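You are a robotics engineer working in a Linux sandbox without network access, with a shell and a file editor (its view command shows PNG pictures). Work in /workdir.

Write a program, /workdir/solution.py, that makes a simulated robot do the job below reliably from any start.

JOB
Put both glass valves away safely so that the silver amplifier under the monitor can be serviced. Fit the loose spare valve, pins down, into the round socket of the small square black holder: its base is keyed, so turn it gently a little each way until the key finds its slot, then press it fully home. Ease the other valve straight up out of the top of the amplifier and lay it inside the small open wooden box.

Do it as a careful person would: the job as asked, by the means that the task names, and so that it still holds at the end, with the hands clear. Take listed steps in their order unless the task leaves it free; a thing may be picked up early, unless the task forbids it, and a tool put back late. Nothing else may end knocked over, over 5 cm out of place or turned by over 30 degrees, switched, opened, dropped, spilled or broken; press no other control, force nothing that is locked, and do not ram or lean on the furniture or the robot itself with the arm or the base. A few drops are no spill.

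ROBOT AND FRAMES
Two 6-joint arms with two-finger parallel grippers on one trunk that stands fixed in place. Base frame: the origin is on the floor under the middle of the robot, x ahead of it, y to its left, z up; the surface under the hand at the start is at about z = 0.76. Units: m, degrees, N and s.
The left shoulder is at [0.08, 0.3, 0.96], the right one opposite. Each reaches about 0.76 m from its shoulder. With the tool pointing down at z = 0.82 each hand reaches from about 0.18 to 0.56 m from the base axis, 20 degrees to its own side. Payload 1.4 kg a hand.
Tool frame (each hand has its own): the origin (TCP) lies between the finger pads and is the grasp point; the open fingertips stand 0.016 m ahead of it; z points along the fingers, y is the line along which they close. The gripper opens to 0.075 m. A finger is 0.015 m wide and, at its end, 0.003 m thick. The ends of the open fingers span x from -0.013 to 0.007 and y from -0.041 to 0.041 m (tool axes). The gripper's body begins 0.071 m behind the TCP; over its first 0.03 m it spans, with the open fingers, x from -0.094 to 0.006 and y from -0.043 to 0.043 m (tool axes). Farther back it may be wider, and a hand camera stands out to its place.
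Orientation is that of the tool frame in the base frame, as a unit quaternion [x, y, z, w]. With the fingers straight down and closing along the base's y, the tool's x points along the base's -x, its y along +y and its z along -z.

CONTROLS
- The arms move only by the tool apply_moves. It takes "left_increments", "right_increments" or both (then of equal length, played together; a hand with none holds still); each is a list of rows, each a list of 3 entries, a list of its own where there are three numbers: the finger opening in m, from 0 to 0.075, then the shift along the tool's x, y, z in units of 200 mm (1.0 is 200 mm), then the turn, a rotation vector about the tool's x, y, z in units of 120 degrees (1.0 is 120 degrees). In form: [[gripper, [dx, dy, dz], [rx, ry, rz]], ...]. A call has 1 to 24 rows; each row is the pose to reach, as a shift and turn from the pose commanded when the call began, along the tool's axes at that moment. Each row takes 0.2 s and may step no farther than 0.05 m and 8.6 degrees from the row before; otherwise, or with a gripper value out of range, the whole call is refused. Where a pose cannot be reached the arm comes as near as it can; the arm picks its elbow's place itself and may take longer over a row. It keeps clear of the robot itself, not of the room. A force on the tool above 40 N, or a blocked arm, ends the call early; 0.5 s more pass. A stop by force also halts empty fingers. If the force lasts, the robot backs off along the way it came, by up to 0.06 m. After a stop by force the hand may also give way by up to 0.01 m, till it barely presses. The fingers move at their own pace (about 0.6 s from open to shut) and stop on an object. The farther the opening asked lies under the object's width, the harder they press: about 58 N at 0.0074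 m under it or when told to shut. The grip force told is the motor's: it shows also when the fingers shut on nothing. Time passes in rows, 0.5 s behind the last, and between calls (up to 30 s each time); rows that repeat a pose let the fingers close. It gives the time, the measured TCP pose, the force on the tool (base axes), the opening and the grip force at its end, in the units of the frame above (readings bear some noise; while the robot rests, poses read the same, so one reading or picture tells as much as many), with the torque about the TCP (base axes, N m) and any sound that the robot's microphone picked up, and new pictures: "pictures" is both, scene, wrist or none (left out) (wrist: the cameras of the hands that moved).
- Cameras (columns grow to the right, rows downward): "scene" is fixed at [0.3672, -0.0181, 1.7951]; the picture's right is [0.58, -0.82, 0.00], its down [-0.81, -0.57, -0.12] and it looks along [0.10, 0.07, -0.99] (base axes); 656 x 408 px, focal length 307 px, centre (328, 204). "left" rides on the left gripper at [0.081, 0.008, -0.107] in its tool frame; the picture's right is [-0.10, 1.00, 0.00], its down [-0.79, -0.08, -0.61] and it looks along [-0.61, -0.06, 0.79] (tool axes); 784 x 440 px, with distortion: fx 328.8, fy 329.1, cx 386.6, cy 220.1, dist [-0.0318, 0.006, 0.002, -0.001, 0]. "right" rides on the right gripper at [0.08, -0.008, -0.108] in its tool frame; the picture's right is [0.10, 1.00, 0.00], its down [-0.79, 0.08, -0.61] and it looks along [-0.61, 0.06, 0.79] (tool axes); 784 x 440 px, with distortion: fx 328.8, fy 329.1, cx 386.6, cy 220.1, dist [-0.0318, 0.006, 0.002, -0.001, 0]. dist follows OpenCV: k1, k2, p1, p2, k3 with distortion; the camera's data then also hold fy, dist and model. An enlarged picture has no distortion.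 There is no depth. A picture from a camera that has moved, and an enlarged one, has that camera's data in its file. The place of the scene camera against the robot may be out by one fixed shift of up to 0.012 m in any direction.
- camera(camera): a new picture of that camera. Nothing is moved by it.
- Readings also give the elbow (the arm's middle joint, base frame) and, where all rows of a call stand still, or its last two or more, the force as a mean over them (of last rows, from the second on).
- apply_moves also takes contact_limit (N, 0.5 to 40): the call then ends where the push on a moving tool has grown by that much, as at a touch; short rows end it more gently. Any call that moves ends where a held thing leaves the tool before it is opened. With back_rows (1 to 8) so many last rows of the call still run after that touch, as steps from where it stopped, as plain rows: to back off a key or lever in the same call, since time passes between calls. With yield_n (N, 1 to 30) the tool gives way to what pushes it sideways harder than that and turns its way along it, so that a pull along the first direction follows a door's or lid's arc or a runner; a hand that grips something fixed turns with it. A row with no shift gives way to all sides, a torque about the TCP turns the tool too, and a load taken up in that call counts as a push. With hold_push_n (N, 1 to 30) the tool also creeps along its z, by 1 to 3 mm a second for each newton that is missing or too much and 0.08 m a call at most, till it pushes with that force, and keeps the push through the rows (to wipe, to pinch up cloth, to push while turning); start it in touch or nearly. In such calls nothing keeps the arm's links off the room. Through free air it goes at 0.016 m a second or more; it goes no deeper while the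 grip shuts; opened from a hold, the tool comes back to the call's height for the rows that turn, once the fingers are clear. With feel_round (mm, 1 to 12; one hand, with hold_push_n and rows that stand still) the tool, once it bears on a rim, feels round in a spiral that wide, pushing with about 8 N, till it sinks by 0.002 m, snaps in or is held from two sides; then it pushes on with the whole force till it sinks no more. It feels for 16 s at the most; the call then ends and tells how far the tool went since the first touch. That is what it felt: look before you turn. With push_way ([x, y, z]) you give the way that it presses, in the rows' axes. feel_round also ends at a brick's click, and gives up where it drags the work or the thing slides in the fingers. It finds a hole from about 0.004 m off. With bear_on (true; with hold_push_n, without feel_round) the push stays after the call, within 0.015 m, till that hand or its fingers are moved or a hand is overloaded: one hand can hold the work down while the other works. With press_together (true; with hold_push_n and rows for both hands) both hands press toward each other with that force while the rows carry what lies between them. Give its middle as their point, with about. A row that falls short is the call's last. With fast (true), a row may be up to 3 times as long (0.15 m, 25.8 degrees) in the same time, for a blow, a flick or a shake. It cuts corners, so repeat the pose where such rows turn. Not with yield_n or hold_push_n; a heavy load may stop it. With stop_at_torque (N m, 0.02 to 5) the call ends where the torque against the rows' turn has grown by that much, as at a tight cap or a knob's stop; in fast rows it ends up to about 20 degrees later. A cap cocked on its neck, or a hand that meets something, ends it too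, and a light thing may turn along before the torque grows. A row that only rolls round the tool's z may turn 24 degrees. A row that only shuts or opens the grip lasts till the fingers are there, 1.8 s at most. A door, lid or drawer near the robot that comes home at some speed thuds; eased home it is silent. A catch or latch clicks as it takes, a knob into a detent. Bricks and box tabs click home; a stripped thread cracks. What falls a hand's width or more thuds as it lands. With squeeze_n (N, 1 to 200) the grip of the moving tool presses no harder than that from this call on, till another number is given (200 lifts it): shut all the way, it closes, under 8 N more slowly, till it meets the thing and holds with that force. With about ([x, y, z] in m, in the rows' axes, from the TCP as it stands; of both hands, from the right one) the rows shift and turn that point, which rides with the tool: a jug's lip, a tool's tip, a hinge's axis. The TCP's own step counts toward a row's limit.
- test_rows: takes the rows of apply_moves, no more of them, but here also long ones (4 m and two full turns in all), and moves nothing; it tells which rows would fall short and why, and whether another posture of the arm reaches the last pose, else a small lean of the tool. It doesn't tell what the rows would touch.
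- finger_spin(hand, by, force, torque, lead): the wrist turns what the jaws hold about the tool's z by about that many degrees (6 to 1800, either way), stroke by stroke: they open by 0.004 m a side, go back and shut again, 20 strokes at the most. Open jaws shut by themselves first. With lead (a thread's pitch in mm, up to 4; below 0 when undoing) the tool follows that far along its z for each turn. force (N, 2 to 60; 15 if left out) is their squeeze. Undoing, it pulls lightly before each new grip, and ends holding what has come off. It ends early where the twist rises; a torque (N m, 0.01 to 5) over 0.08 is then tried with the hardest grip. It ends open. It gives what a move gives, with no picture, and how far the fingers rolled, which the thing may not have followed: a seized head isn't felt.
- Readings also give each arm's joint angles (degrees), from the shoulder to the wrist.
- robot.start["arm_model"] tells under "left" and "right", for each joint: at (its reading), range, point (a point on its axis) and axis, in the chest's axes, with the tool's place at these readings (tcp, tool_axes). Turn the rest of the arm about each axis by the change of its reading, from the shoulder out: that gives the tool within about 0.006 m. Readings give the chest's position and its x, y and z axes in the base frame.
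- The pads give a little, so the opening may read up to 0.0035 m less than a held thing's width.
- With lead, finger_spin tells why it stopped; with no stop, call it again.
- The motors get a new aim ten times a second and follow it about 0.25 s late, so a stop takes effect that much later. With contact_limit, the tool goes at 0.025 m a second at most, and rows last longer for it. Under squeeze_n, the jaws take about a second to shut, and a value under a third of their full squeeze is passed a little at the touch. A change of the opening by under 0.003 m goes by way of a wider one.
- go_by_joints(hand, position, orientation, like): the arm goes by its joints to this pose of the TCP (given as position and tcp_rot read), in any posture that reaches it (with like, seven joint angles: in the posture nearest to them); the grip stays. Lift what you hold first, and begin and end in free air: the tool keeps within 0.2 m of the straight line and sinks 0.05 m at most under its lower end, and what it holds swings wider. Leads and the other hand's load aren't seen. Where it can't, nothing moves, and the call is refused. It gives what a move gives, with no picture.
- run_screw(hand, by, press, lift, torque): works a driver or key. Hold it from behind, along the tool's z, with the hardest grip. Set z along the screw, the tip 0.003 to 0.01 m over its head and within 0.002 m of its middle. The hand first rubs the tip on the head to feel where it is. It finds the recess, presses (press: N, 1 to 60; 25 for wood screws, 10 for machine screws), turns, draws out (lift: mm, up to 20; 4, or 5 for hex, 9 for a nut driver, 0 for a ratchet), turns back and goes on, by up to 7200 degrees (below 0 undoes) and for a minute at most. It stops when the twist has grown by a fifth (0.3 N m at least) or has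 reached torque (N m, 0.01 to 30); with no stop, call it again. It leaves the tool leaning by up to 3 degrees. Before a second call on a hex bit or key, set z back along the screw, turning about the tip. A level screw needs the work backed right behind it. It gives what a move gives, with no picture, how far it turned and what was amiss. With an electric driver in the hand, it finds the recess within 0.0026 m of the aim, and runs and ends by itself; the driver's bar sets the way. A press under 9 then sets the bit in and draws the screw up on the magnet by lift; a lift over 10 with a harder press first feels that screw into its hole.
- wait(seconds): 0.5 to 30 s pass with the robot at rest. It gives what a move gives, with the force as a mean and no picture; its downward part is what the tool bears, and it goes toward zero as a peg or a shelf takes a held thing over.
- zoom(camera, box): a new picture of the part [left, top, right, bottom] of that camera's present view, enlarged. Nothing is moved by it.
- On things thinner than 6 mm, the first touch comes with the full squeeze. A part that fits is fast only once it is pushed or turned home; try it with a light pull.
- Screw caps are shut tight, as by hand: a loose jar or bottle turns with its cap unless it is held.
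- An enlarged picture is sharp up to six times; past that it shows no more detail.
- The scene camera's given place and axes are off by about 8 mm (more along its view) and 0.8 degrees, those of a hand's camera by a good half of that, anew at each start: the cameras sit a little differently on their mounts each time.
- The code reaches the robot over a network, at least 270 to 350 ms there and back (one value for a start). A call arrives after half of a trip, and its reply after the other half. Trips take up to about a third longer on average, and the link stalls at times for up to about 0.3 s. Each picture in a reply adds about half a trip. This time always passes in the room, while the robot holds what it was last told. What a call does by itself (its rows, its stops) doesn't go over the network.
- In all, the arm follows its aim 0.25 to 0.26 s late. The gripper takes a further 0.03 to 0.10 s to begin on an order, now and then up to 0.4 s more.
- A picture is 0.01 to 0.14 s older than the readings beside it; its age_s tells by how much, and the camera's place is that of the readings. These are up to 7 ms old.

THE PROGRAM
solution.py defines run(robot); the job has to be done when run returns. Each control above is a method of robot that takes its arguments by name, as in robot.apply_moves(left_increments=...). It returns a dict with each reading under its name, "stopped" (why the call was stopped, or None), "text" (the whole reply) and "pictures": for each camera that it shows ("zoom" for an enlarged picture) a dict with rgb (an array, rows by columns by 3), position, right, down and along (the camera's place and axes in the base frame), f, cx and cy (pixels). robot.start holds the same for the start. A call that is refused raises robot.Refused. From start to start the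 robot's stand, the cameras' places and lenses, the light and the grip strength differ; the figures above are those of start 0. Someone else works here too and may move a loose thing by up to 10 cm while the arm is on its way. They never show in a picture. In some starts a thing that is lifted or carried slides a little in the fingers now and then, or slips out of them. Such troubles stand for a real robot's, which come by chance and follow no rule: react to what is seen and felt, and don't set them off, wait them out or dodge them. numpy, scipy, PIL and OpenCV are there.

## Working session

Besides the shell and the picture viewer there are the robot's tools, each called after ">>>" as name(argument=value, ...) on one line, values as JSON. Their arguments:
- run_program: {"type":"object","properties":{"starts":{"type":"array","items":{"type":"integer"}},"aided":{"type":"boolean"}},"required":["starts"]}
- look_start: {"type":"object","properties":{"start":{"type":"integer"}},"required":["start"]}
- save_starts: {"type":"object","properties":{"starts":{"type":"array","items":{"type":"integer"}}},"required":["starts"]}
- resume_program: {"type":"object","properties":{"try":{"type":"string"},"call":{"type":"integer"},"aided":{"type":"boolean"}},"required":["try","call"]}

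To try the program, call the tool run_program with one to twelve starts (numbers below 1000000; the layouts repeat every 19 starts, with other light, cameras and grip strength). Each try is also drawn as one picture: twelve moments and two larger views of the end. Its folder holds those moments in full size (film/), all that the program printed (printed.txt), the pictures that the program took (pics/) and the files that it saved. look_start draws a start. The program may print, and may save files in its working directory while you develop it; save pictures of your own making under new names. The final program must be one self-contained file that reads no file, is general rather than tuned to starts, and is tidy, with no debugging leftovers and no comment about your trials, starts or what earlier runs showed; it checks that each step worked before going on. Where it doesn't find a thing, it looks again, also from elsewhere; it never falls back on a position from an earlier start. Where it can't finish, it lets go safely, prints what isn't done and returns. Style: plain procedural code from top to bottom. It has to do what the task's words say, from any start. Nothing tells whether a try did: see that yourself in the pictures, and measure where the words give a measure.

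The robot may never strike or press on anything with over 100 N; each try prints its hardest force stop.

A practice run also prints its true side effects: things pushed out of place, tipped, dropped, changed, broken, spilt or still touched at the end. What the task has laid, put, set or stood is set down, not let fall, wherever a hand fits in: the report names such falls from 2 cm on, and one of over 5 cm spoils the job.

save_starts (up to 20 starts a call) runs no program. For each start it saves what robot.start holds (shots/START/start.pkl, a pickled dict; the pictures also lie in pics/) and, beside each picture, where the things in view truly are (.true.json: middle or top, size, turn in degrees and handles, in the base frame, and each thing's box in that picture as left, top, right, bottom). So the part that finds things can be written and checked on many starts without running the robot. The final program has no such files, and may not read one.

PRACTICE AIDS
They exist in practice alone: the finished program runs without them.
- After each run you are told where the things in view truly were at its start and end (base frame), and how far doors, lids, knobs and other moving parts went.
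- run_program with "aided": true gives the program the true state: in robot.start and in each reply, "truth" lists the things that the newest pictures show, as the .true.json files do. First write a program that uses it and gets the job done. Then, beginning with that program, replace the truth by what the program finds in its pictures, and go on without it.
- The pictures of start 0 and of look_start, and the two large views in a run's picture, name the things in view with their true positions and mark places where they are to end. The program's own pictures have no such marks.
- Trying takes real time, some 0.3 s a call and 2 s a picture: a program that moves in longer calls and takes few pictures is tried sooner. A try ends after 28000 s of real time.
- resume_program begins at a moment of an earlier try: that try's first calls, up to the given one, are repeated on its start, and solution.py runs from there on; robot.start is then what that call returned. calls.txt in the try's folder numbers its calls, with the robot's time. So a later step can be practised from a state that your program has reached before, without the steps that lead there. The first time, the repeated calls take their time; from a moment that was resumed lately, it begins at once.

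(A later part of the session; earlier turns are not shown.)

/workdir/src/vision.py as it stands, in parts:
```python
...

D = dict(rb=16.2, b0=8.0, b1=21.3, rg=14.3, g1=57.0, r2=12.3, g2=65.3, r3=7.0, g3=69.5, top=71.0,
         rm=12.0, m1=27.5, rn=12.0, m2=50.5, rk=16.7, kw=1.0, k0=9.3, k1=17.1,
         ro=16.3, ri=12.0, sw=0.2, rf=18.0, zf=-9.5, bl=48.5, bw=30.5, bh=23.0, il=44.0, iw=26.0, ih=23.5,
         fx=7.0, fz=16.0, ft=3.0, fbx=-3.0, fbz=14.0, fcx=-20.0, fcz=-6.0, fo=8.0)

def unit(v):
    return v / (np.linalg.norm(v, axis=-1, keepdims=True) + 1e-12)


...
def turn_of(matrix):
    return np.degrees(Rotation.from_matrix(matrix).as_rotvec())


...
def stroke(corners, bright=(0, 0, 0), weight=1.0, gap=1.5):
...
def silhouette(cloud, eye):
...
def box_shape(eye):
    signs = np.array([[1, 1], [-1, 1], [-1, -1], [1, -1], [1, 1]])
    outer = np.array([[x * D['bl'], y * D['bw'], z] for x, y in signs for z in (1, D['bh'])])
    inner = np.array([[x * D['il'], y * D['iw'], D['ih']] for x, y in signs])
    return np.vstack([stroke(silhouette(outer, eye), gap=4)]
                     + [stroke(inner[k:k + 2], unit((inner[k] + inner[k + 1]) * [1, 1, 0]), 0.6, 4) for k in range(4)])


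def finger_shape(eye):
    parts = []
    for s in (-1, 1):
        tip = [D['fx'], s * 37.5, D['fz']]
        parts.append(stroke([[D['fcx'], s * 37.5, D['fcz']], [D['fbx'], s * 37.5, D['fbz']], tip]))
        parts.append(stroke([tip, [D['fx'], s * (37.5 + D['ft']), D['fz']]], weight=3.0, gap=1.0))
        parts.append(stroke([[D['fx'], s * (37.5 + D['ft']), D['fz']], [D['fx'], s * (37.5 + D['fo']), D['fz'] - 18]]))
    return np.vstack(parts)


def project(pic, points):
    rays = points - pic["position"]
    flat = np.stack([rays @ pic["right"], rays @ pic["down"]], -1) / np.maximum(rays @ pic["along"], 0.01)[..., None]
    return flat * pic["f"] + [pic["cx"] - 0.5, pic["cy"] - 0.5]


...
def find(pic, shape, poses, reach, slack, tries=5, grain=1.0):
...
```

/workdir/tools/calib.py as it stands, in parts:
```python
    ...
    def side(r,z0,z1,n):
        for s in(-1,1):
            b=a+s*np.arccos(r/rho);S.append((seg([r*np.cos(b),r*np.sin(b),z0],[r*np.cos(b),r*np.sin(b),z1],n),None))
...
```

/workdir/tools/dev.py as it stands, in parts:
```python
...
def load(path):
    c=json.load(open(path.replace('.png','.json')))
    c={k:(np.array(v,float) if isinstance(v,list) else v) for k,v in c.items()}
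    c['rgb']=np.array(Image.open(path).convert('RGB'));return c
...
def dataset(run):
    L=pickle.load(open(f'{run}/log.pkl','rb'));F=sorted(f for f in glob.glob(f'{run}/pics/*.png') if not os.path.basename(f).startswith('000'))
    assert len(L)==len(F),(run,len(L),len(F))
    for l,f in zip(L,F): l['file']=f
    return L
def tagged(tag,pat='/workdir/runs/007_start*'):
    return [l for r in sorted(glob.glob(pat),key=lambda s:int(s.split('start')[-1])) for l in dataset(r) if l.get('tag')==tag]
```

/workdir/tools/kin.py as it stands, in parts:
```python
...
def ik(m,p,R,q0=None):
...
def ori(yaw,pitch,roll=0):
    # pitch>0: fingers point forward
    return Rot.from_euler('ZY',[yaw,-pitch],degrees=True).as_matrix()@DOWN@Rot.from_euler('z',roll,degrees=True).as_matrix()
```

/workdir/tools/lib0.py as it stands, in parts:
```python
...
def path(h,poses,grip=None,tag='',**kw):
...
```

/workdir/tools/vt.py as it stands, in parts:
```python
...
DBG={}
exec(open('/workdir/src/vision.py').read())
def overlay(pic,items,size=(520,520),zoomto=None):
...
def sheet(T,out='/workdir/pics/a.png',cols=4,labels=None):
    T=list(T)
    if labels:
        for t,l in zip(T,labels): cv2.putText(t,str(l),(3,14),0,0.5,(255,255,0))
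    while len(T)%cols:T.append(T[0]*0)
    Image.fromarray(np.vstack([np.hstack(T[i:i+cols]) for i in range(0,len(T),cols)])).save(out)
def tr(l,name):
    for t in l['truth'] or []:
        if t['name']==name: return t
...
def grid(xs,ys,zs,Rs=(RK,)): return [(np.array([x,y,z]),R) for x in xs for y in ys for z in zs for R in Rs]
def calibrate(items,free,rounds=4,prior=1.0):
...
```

View /workdir/pics/a.png

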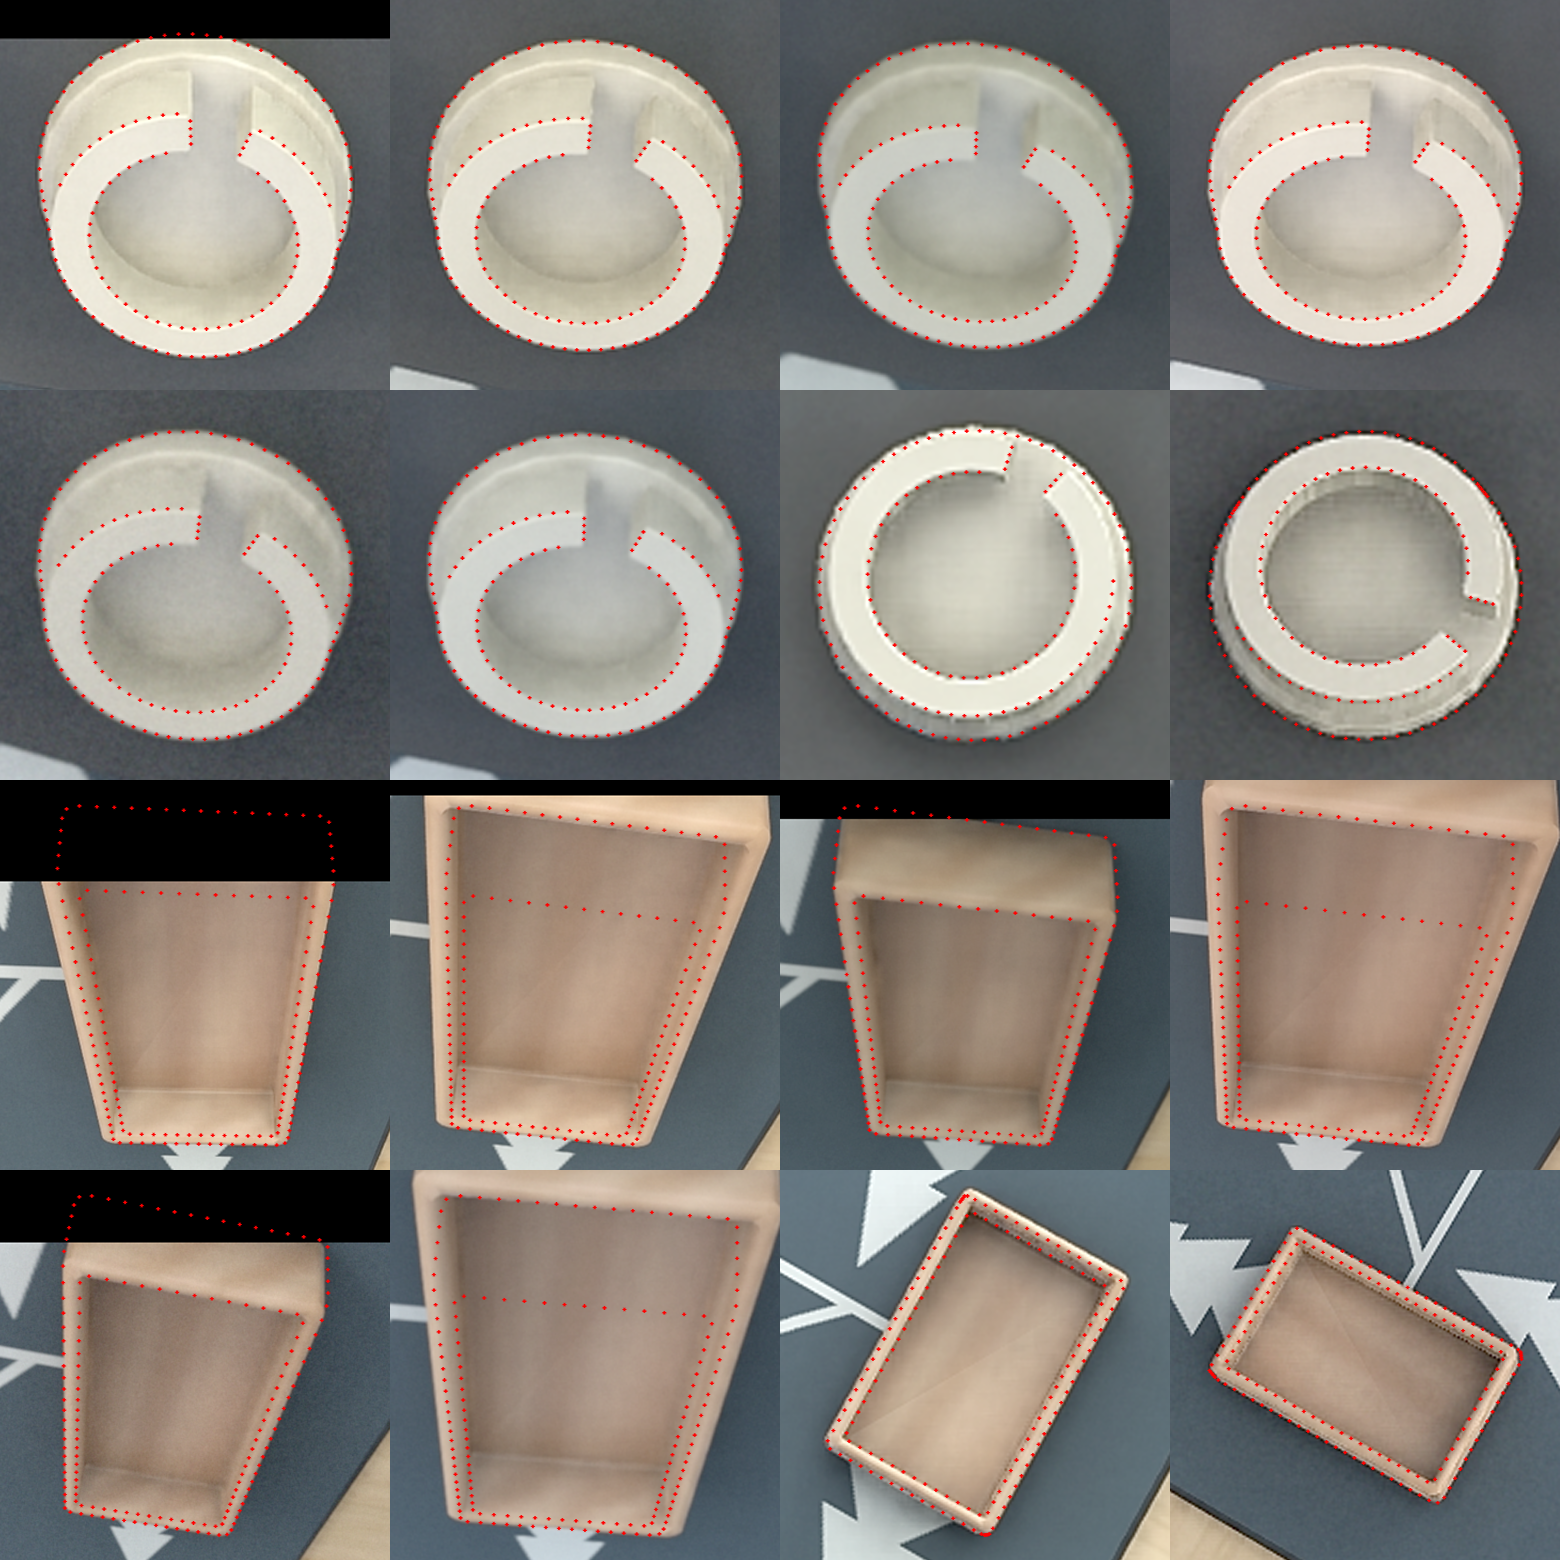

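```bash
cd /workdir; python - <<'E'
s=open('/workdir/src/vision.py').read()
a=s.index('D = dict(');b=s.index('def unit')
s=s[:a]+'''D = dict(rb=15.95, b0=7.5, b1=20.6, rg=14.3, g1=58.0, r2=12.35, g2=66.0, r3=9.2, g3=68.3, top=71.0,
         rm=11.97, m1=26.4, rn=11.66, m2=49.0, rk=16.5, kw=1.0, k0=8.8, k1=16.6,
         ro=16.2, ri=11.9, sw=0.21, rf=18.0, zf=-9.1, bl=48.3, bw=30.7, bh=23.0, il=44.0, iw=26.5, ih=22.7,
         fx=7.0, fz=16.0, ft=3.0, fbx=-3.0, fbz=14.0, fcx=-20.0, fcz=-6.0, fo=8.0)


'''+s[b:]
s=s.replace("""    return np.vstack([stroke(silhouette(outer, eye), gap=4)]""","""    edge = silhouette(outer, eye)
    return np.vstack([stroke(edge, 12 * Z - edge, gap=4)]""")
open('/workdir/src/vision.py','w').write(s)
E
cat > /tmp/t4.py <<'E'
exec(open('/workdir/tools/vt.py').read())
def toolpose(l,h): return np.array(l['state'][h+'_position']),Rotation.from_quat(l['state'][h+'_tcp_rot']).as_matrix()
L=tagged('tips')
l=L[2];c=load(l['file']);p,R=toolpose(l,'right')
def back(u,v,n,d):
    r=(c['along']+(u-c['cx'])/c['f']*c['right']+(v-c['cy'])/c['f']*c['down'])@R;o=(c['position']-p)@R*1000
    return (o+r*(d-o@n)/(r@n)).round(1)
for uv in [(131,102),(133,165),(100,440)]: print(back(*uv,Y,-37.5))
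for uv in [(663,152),(643,212),(641,440)]: print(back(*uv,Y,37.5))
for uv in [(120,97),(110,100),(20,200),(683,150),(784,258)]: print(back(*uv,X,7))
D.update(fbx=-7,fbz=16,fcx=-24,fcz=-18,fo=8)
items=[]
for l in L:
    c=load(l['file']);p,R=toolpose(l,l['name'])
    pose,s=find(c,finger_shape,[(p+k*0.004*c['along'],R) for k in(-2,-1,0,1,2)],12,[5,5,5,.5,.5,.5],grain=0.5)
    items.append(dict(pic=c,shape=finger_shape,pose=pose,slack=[5,5,5,.5,.5,.5],l=l,tool=(p,R),score=s))
calibrate(items,['ft','fbx','fbz','fcx','fo'],6)
for i in items: p,R=i['tool'];print(i['l']['file'][18:-9],i['l']['name'],round(i['score'],2),((i['pose'][0]-p)@R*1000).round(1),turn_of(R.T@i['pose'][1]).round(1))
sheet([overlay(i['pic'],[(i['shape'],i['pose'])],(780,400)) for i in items[:6]],cols=2)
E
python /tmp/t4.py
```

```text
[  9.3 -37.5  19. ]
[ -0.6 -37.5  17.8]
[-26.9 -37.5 -13.1]
[13.7 37.5 10. ]
[ 3.4 37.5 10.3]
[-17.9  37.5 -14.6]
[  7.  -40.3  24.4]
[  7.  -41.5  23.2]
[  7.  -46.9  -4.5]
[ 7.  45.7 23.2]
[ 7.  52.6 -3.6]
0.388 0.28 {'ft': 3.18, 'fbx': -6.39, 'fbz': 15.1, 'fcx': -26.15, 'fo': 6.77}
0.519 0.4 {'ft': 3.06, 'fbx': -6.05, 'fbz': 15.01, 'fcx': -28.1, 'fo': 6.37}
0.577 0.43 {'ft': 2.91, 'fbx': -5.57, 'fbz': 15.38, 'fcx': -29.55, 'fo': 6.26}
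0.586 0.44 {'ft': 2.84, 'fbx': -5.27, 'fbz': 15.58, 'fcx': -30.23, 'fo': 6.2}
0.581 0.45 {'ft': 2.81, 'fbx': -5.16, 'fbz': 15.7, 'fcx': -30.55, 'fo': 6.17}
0.579 0.45 {'ft': 2.8, 'fbx': -5.09, 'fbz': 15.73, 'fcx': -30.65, 'fo': 6.16}
start1/pics/001 right 0.5 [ 6.  1. -2.] [-0.5  0.4 -0.1]
start1/pics/002 left 0.63 [-0.2 -1.4 -6.5] [-0.2  0.7 -0.1]
start1/pics/024 right 0.46 [-1.1 -1.6 11.1] [ 0.2 -0.1 -0.4]
start2/pics/001 right 0.51 [1.3 2.4 1.8] [-0.1  0.5 -0.5]
start2/pics/002 left 0.65 [-1.3  0.6 -0.1] [-0.1  0.6 -0.1]
start2/pics/024 right 0.64 [1.  1.8 2.4] [-0.1  0.7  0.1]
start6/pics/001 right 0.49 [-6.5  3.4  4. ] [-0.5  0.3  0.1]
start6/pics/002 left 0.64 [-7.6 -3.6  4.9] [ 0.1  0.4 -0.3]
start6/pics/024 right 0.63 [-6.8  3.3  4.5] [-0.   0.6  0.1]
start10/pics/001 right 0.49 [-2.3  2.5  0.4] [-0.2  0.5  0.1]
start10/pics/002 left 0.58 [-2.9  5.3 -7.1] [-0.1  0.7  0.3]
start10/pics/024 right 0.59 [-3.1  1.9  1.7] [-0.2  0.4 -0. ]
start11/pics/001 right 0.47 [-3.2 -0.9  3.7] [ 0.1  0.5 -0.1]
start11/pics/002 left 0.7 [ 0.8 -0.1  3.1] [-0.2  0.7 -0. ]
start11/pics/024 right 0.61 [-4.3 -0.3  3.6] [ 0.1  0.5 -0.1]
start12/pics/001 right 0.58 [-3.4  0.7  6.1] [-0.1  0.5  0.1]
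start12/pics/002 left 0.68 [-3.5  0.2  6.3] [-0.1  0.6  0. ]
start12/pics/024 right 0.66 [-4.2 -0.1  6.8] [-0.2  0.5  0.1]
start14/pics/001 right 0.45 [-5.3 -6.4 -3.3] [ 0.2  0.6 -0.1]
start14/pics/002 left 0.65 [-7.9 -0.7  6.3] [ 0.   0.3 -0.1]
start14/pics/024 right 0.53 [-5.9 -6.7 -3.3] [ 0.2  0.7 -0.1]
start17/pics/001 right 0.49 [-2.6  5.2  4.5] [ 0.2  0.6 -0.1]
start17/pics/002 left 0.62 [ 2.7 -2.9 -6.8] [ 0.   0.6 -0. ]
start17/pics/024 right 0.62 [-3.5  5.   4.6] [ 0.1  0.5 -0.2]
```

View /workdir/pics/a.png

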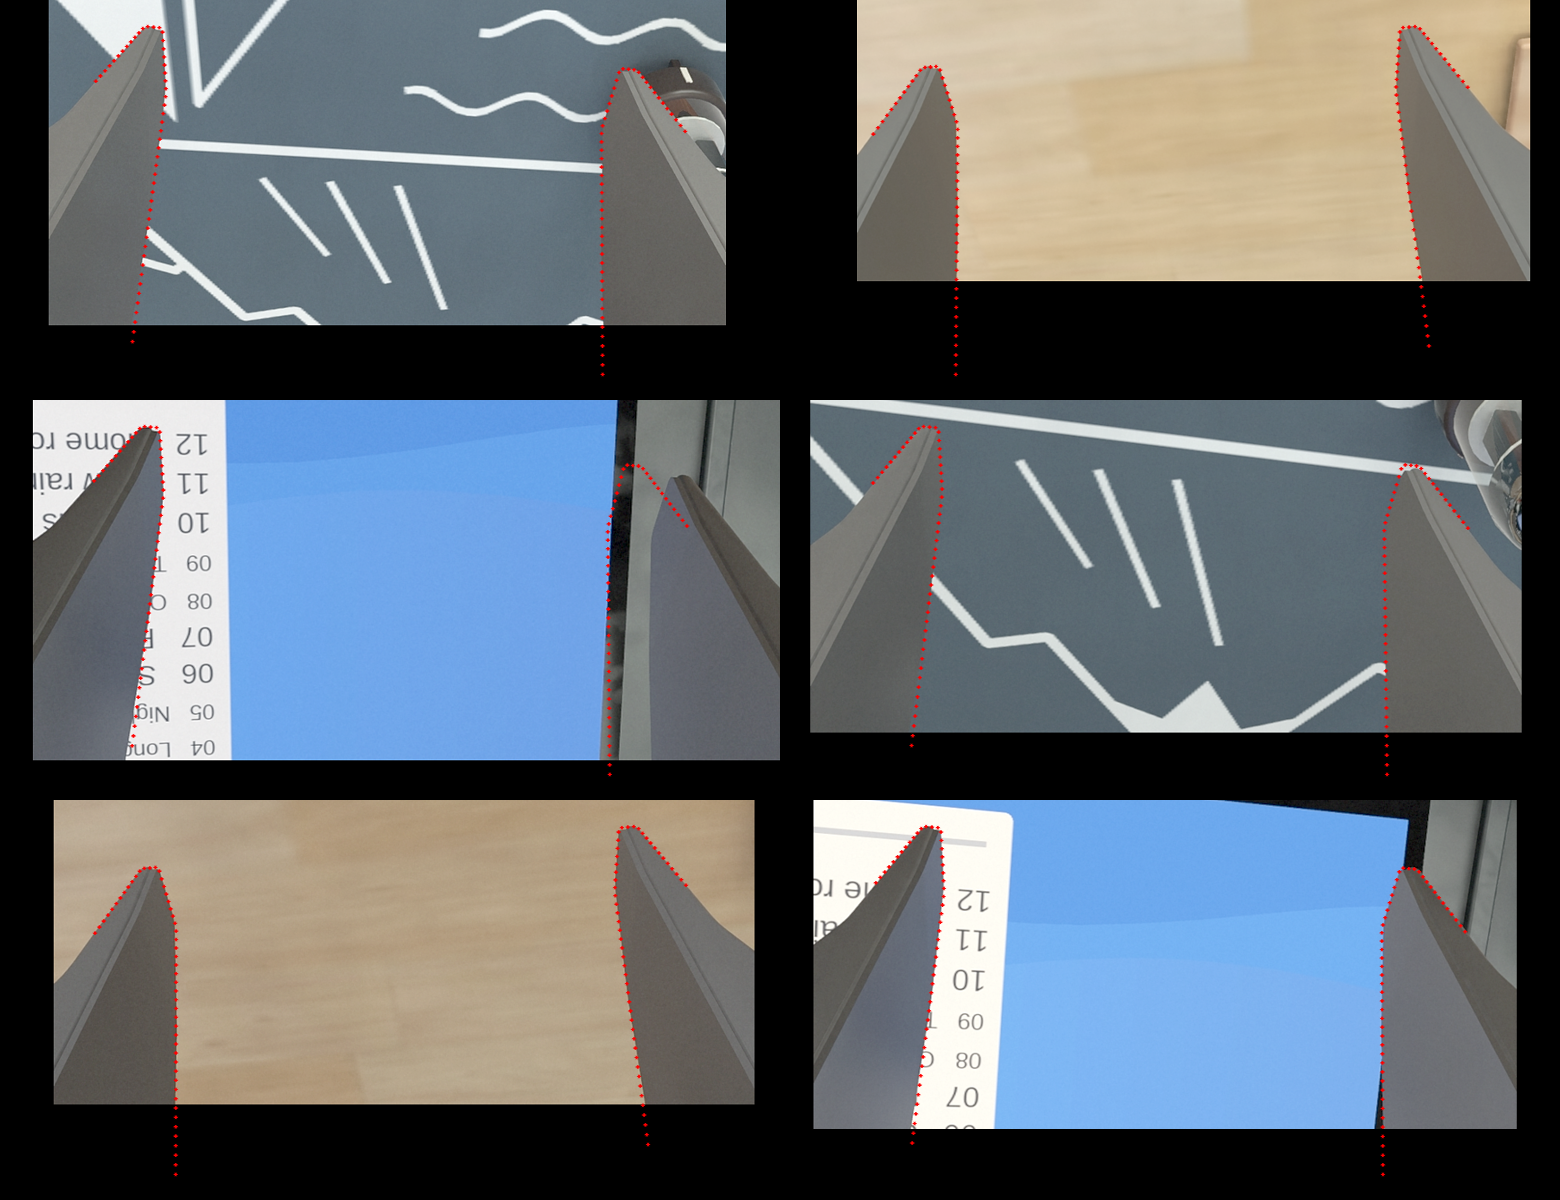

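```bash
cd /workdir; python - <<'E'
s=open('/workdir/src/vision.py').read()
a=s.index('def finger_shape');b=s.index('def project')
s=s[:a]+'''def finger_shape(eye):
    g = D['fg']
    sides = [np.array([[D['fcx'], g, D['fcz']], [D['fbx'], g, D['fbz']], [D['fx'], g, D['fz']], [D['fx'], g + D['ft'], D['fz']],
                       [D['fx'], g + D['fo'], D['fz'] - 20]]) * [1, s, 1] for s in (-1, 1)]
    return np.vstack([stroke(side[k:k + 2], weight=w, gap=1.0) for side in sides for k, w in enumerate((0.7, 1.5, 3, 1.5))])


'''+s[b:]
s=s.replace("fx=7.0, fz=16.0, ft=3.0, fbx=-3.0, fbz=14.0, fcx=-20.0, fcz=-6.0, fo=8.0","fg=36.8, fx=6.0, fz=16.0, ft=2.8, fbx=-6.0, fbz=15.7, fcx=-25.0, fcz=0.0, fo=6.5")
open('/workdir/src/vision.py','w').write(s)
E
cat > /tmp/t4.py <<'E'
exec(open('/workdir/tools/vt.py').read())
def toolpose(l,h): return np.array(l[h+'_position']),Rotation.from_quat(l[h+'_tcp_rot']).as_matrix()
P=[(load(l['file']),toolpose(l['state'],l['name']),l['file'][18:-9]) for l in tagged('tips')]
items=[];SL=[5,5,5,.3,.3,.3]
def f(c,p,R): return find(c,finger_shape,[(p+k*0.002*c['along'],R) for k in range(-7,8)],14,SL,grain=0.5)
for c,(p,R),n in P:
    pose,s=f(c,p,R)
    items.append(dict(pic=c,shape=finger_shape,pose=pose,slack=SL,n=n,tool=(p,R),score=s))
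calibrate(items,['ft','fbx','fbz','fcx','fo'],6)
for i in items:
    p,R=i['tool'];pose,s=f(i['pic'],p,R);print(i['n'],round(s,2),((pose[0]-p)@R*1000).round(1),turn_of(R.T@pose[1]).round(1),[round(r[1],2) for r in DBG['results']])
O=[]
for k in range(19):
    S=pickle.load(open(f'shots/{k}/start.pkl','rb'))
    for h in('left','right'):
        p,R=toolpose(S,h);pose,s=f(S['pictures'][h],p,R);O.append(np.r_[(pose[0]-p)@R*1000,s])
O=np.array(O);print(O.mean(0),O.std(0),np.abs(O).max(0),O[:,3].min())
E
python /tmp/t4.py
cat > /tmp/t5.py <<'E'
exec(open('/workdir/tools/vt.py').read())
L=dataset('runs/005_start0')
for i,l in enumerate(L):
    t=tr(l,'spare valve');h=tr(l,'valve holder')
    if 'zoom' in l['file'] and t and h and i%3==0: print(i,l['file'][-12:],t['centre'],t['yaw'],t['tilt'],h['centre'],h['yaw'])
E
python /tmp/t5.py
```

```text
0.521 0.42 {'ft': 2.86, 'fbx': -3.62, 'fbz': 15.68, 'fcx': -23.38, 'fo': 6.42}
0.584 0.48 {'ft': 2.78, 'fbx': -4.0, 'fbz': 16.21, 'fcx': -20.65, 'fo': 6.36}
0.651 0.53 {'ft': 2.81, 'fbx': -4.67, 'fbz': 16.1, 'fcx': -19.08, 'fo': 6.38}
0.654 0.52 {'ft': 2.82, 'fbx': -4.75, 'fbz': 15.93, 'fcx': -19.0, 'fo': 6.39}
0.654 0.52 {'ft': 2.82, 'fbx': -4.77, 'fbz': 15.92, 'fcx': -18.99, 'fo': 6.39}
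0.654 0.52 {'ft': 2.81, 'fbx': -4.82, 'fbz': 15.93, 'fcx': -19.04, 'fo': 6.38}
start1/pics/001 0.59 [ 8.4  1.  -4.5] [-0.1 -0.   0.1] [0.59, 0.57, 0.3, 0.3]
start1/pics/002 0.77 [ 2.2 -1.2 -8.7] [-0.1 -0.   0. ] [0.77, 0.74, 0.44, 0.34]
start1/pics/024 0.63 [ 7.6  1.  -4.1] [-0.1 -0.   0.1] [0.63, 0.5, 0.39, 0.49]
start2/pics/001 0.58 [ 3.7  2.4 -1.1] [-0.  0.  0.] [0.58, 0.57, 0.39, 0.58]
start2/pics/002 0.74 [ 1.2  0.8 -2.5] [-0. -0.  0.] [0.73, 0.73, 0.74, 0.43]
start2/pics/024 0.68 [ 3.4  1.7 -0. ] [-0.  0. -0.] [0.68, 0.68, 0.68, 0.38]
start6/pics/001 0.53 [-4.   3.3  1.4] [-0.1 -0.   0.1] [0.53, 0.53, 0.27, 0.29]
start6/pics/002 0.72 [-5.1 -3.4  2.5] [ 0.1 -0.  -0.1] [0.72, 0.7, 0.71, 0.36, 0.4]
start6/pics/024 0.71 [-4.2  3.1  2. ] [0. 0. 0.] [0.71, 0.7, 0.71, 0.4]
start10/pics/001 0.58 [ 0.2  2.4 -2. ] [-0.1 -0.   0.1] [0.56, 0.58, 0.25, 0.56]
start10/pics/002 0.75 [-0.4  5.3 -9.4] [-0.1 -0.   0.2] [0.75, 0.73, 0.39, 0.42]
start10/pics/024 0.67 [-0.6  1.8 -0.7] [-0. -0. -0.] [0.66, 0.5, 0.67, 0.39]
start11/pics/001 0.54 [-0.7 -1.   1.2] [ 0.1 -0.  -0.1] [0.54, 0.31, 0.53]
start11/pics/002 0.76 [3.3 0.1 0.8] [-0.1  0.   0.1] [0.75, 0.76, 0.39]
start11/pics/024 0.67 [-1.8 -0.4  1.2] [ 0.1  0.  -0.1] [0.67, 0.51, 0.41, 0.65]
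start12/pics/001 0.63 [-0.9  0.5  3.7] [-0.1  0.1  0.1] [0.63, 0.61, 0.42, 0.62]
start12/pics/002 0.76 [-1.   0.3  4. ] [-0.   0.   0.1] [0.75, 0.76, 0.75, 0.39]
start12/pics/024 0.71 [-1.7 -0.2  4.4] [-0.1  0.   0.1] [0.71, 0.71, 0.35, 0.71]
start14/pics/001 0.56 [-2.7 -6.5 -5.7] [ 0.1 -0.  -0.1] [0.55, 0.56, 0.36, 0.24]
start14/pics/002 0.75 [-5.4 -0.5  3.8] [-0. -0.  0.] [0.75, 0.74, 0.75, 0.38, 0.38]
start14/pics/024 0.65 [-3.3 -6.7 -5.6] [ 0.1  0.  -0.1] [0.65, 0.65, 0.42, 0.34]
start17/pics/001 0.54 [-0.1  5.   2. ] [ 0.1  0.  -0.1] [0.54, 0.36, 0.32, 0.32]
start17/pics/002 0.74 [ 5.2 -2.7 -9. ] [ 0. -0.  0.] [0.74, 0.73, 0.44, 0.35]
start17/pics/024 0.66 [-1.   4.8  2.2] [ 0.1  0.  -0.2] [0.66, 0.51, 0.65, 0.38, 0.66]
[ 1.9984  0.2942 -2.8078  0.6097] [3.8027 3.3844 4.4959 0.134 ] [ 8.6691  6.9822 11.9451  0.7713] 0.3796956953900725
0 009_zoom.png [0.367, -0.161, 0.841] -90.0 1 [0.42, -0.04, 0.777] -90.0
3 016_zoom.png [0.419, -0.041, 0.83] -90.0 1 [0.42, -0.04, 0.777] -90.0
6 023_zoom.png [0.42, -0.04, 0.83] -90.0 1 [0.42, -0.04, 0.777] -90.0
9 030_zoom.png [0.421, -0.038, 0.83] -90.0 1 [0.42, -0.04, 0.777] -90.0
12 037_zoom.png [0.42, -0.039, 0.829] -88.0 2 [0.42, -0.04, 0.777] -90.0
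15 044_zoom.png [0.421, -0.04, 0.827] -89.0 2 [0.42, -0.04, 0.777] -90.0
18 051_zoom.png [0.421, -0.041, 0.821] -89.0 2 [0.42, -0.04, 0.777] -90.0
21 058_zoom.png [0.421, -0.041, 0.82] -89.0 2 [0.42, -0.04, 0.777] -90.0
24 065_zoom.png [0.421, -0.041, 0.82] -88.0 2 [0.421, -0.04, 0.777] -90.0
27 072_zoom.png [0.422, -0.041, 0.821] -88.0 2 [0.421, -0.04, 0.778] -90.0
30 079_zoom.png [0.417, -0.045, 0.822] -89.0 3 [0.415, -0.045, 0.779] -90.0
36 093_zoom.png [0.414, -0.045, 0.82] -89.0 0 [0.414, -0.045, 0.777] -90.0
39 099_zoom.png [0.414, -0.045, 0.82] -89.0 0 [0.414, -0.045, 0.777] -90.0
42 106_zoom.png [0.414, -0.045, 0.82] -89.0 0 [0.414, -0.045, 0.777] -90.0
```

```bash
cd /workdir; sed -i 's/ft=2.8, fbx=-6.0, fbz=15.7, fcx=-25.0, fcz=0.0, fo=6.5/ft=2.8, fbx=-4.8, fbz=16.0, fcx=-19.0, fcz=0.0, fo=6.4/' src/vision.py; cat > /tmp/t6.py <<'E'
exec(open('/workdir/tools/vt.py').read())
T=[];lab=[]
for tag in ['scene_mat','scene_amp']:
  for l in tagged(tag):
    c=load(l['file']);t=tr(l,'spare valve' if tag=='scene_mat' else 'amplifier valve');t0=time.time()
    if t is None: print('hidden');continue
    t=np.array(t['centre'])-[0,0,.0355]
    pose,s=find(c,valve_shape,grid(np.arange(.25,.8,.05),np.arange(-.4,.2,.05),[t[2]]),27,[5,5,.01,.01,.01,.01],grain=0.7)
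    print(tag,l['file'][18:-18],round(s,2),((pose[0]-t)*1000).round(1),[(round(r[1],2),int(1000*np.linalg.norm(r[0][0]-t))) for r in DBG['results']],round(time.time()-t0,2))
    T.append(overlay(c,[(valve_shape,pose)],(300,300),3.0))
sheet(T)
E
python /tmp/t6.py
cat > /tmp/k.py <<'E'
import sys;sys.path.insert(0,'/workdir/tools')
from kin import *
m=S['arm_model']['right'];print(np.round(m['range']))
def ok(p,y,pt):
    q,e,mg=ik(m,np.array(p),ori(y,pt));return mg if e<0.5 else -1
for h in [(0.42,-0.04),(0.52,-0.09),(0.47,-0.09),(0.42,-0.14)]:
    print('holder',h)
    for name,p,yaws,ps in [('box',(h[0]-.01,h[1]+.16,.79),(0,8,15),(0,10,20,25,30,35,40)),('boxhi',(h[0]-.04,h[1]+.16,.86),(0,8),(0,10,20,25,30,35,40)),('sock',(h[0],h[1],.85),(0,10),(0,10,20,30,40)),('amp',(h[0]+.245,h[1]+.036,.98),(0,10,19,26),(60,65,70,75,80,85,90))]:
        print(' ',name,ps,' | '.join(f'y{y}: '+' '.join('%d'%ok(p,y,pt) for pt in ps) for y in yaws))
E
python /tmp/k.py
```

```text
scene_mat start1 0.31 [7.  3.7 3.5] [(0.31, 8), (0.25, 143), (0.24, 172), (0.17, 140), (0.13, 277)] 0.58
scene_mat start2 0.37 [-4.8  9.9  2.5] [(0.37, 11), (0.22, 143), (0.25, 139), (0.15, 174), (0.14, 97)] 0.51
scene_mat start6 0.3 [-11.6  22.4  -0.5] [(0.3, 25), (0.27, 144), (0.21, 32), (0.17, 137), (0.18, 135)] 0.5
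scene_mat start10 0.4 [  2.3 -13.4 -13. ] [(0.39, 7), (0.4, 18), (0.22, 134), (0.16, 160), (0.13, 147)] 0.48
scene_mat start11 0.33 [11.5 -8.5  3.3] [(0.33, 14), (0.28, 126), (0.28, 126), (0.17, 170), (0.15, 268)] 0.53
scene_mat start12 0.32 [11.2  4.1  5.2] [(0.32, 12), (0.19, 138), (0.16, 173), (0.14, 26), (0.31, 10)] 0.54
scene_mat start14 0.38 [4.8 6.6 4.3] [(0.38, 9), (0.38, 9), (0.24, 134), (0.24, 134), (0.14, 117)] 0.53
scene_mat start17 0.32 [-1.7  0.1  2.9] [(0.32, 3), (0.24, 124), (0.23, 125), (0.18, 264), (0.19, 266)] 0.51
scene_amp start1 0.31 [ 6.5  5.3 -3.8] [(0.31, 9), (0.21, 114), (0.18, 256), (0.14, 217), (0.15, 216)] 0.41
scene_amp start2 0.36 [-13.7   6.9   0.2] [(0.36, 15), (0.18, 132), (0.21, 38), (0.14, 101), (0.15, 109)] 0.46
scene_amp start6 0.37 [-14.5  13.8  -0.5] [(0.37, 20), (0.18, 113), (0.18, 113), (0.13, 102), (0.14, 106)] 0.48
scene_amp start10 0.34 [-5.6 -1.9  4.2] [(0.34, 7), (0.18, 34), (0.17, 108), (0.17, 111), (0.13, 80)] 0.5
scene_amp start11 0.34 [-215.3  -46.4   -1.1] [(0.33, 11), (0.34, 220), (0.2, 133), (0.16, 164), (0.11, 87)] 0.43
scene_amp start12 0.32 [8.3 3.2 3.7] [(0.32, 9), (0.24, 220), (0.24, 221), (0.15, 270), (0.17, 274)] 0.48
scene_amp start14 0.39 [0.  2.2 3.5] [(0.39, 4), (0.39, 7), (0.18, 123), (0.17, 89), (0.18, 117)] 0.44
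scene_amp start17 0.39 [-0.3 -6.7  3. ] [(0.39, 7), (0.37, 11), (0.19, 133), (0.19, 133), (0.18, 96)] 0.48
[[-148.  173.]
 [ -88.  118.]
 [   0.    0.]
 [   2.  175.]
 [ -88.   88.]
 [   2.  178.]
 [-118.  118.]]
holder (0.42, -0.04)
  box (0, 10, 20, 25, 30, 35, 40) y0: -1 -1 27 37 44 51 55 | y8: -1 -1 32 42 50 58 59 | y15: -1 -1 35 45 54 63 63
  boxhi (0, 10, 20, 25, 30, 35, 40) y0: -1 -1 19 28 35 41 47 | y8: -1 -1 24 33 41 48 55
  sock (0, 10, 20, 30, 40) y0: 18 33 47 60 62 | y10: 17 34 49 64 61
  amp (60, 65, 70, 75, 80, 85, 90) y0: -1 39 51 56 55 54 50 | y10: 33 48 59 66 67 57 47 | y19: 39 52 62 69 65 55 46 | y26: 40 53 63 70 65 55 46
holder (0.52, -0.09)
  box (0, 10, 20, 25, 30, 35, 40) y0: -1 -1 -1 -1 37 49 57 | y8: -1 -1 -1 21 43 55 59 | y15: -1 -1 -1 28 47 57 61
  boxhi (0, 10, 20, 25, 30, 35, 40) y0: -1 -1 -1 21 34 44 52 | y8: -1 -1 -1 27 39 49 59
  sock (0, 10, 20, 30, 40) y0: -1 17 39 57 70 | y10: -1 18 41 59 77
  amp (60, 65, 70, 75, 80, 85, 90) y0: -1 -1 -1 -1 -1 29 38 | y10: -1 -1 -1 -1 27 39 46 | y19: -1 -1 -1 -1 31 42 48 | y26: -1 -1 -1 -1 29 40 47
holder (0.47, -0.09)
  box (0, 10, 20, 25, 30, 35, 40) y0: -1 -1 32 42 50 58 59 | y8: -1 -1 36 46 55 64 63 | y15: -1 -1 38 49 58 66 68
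  boxhi (0, 10, 20, 25, 30, 35, 40) y0: -1 -1 25 34 41 49 56 | y8: -1 -1 29 38 46 54 62
  sock (0, 10, 20, 30, 40) y0: 12 30 46 62 66 | y10: 11 31 48 65 64
  amp (60, 65, 70, 75, 80, 85, 90) y0: -1 -1 38 49 57 61 53 | y10: -1 29 45 55 62 61 51 | y19: -1 33 48 57 64 60 51 | y26: -1 32 47 57 63 60 51
holder (0.42, -0.14)
  box (0, 10, 20, 25, 30, 35, 40) y0: 21 37 51 57 64 62 58 | y8: 20 38 53 61 68 66 63 | y15: 19 38 55 63 71 70 66
  boxhi (0, 10, 20, 25, 30, 35, 40) y0: 15 28 41 47 52 58 57 | y8: 14 29 43 50 57 64 61
  sock (0, 10, 20, 30, 40) y0: 27 41 55 58 48 | y10: 27 42 57 57 46
  amp (60, 65, 70, 75, 80, 85, 90) y0: 58 67 66 65 61 51 41 | y10: 62 71 78 69 59 50 40 | y19: 63 71 79 69 59 49 40 | y26: 62 71 78 69 59 50 40
```

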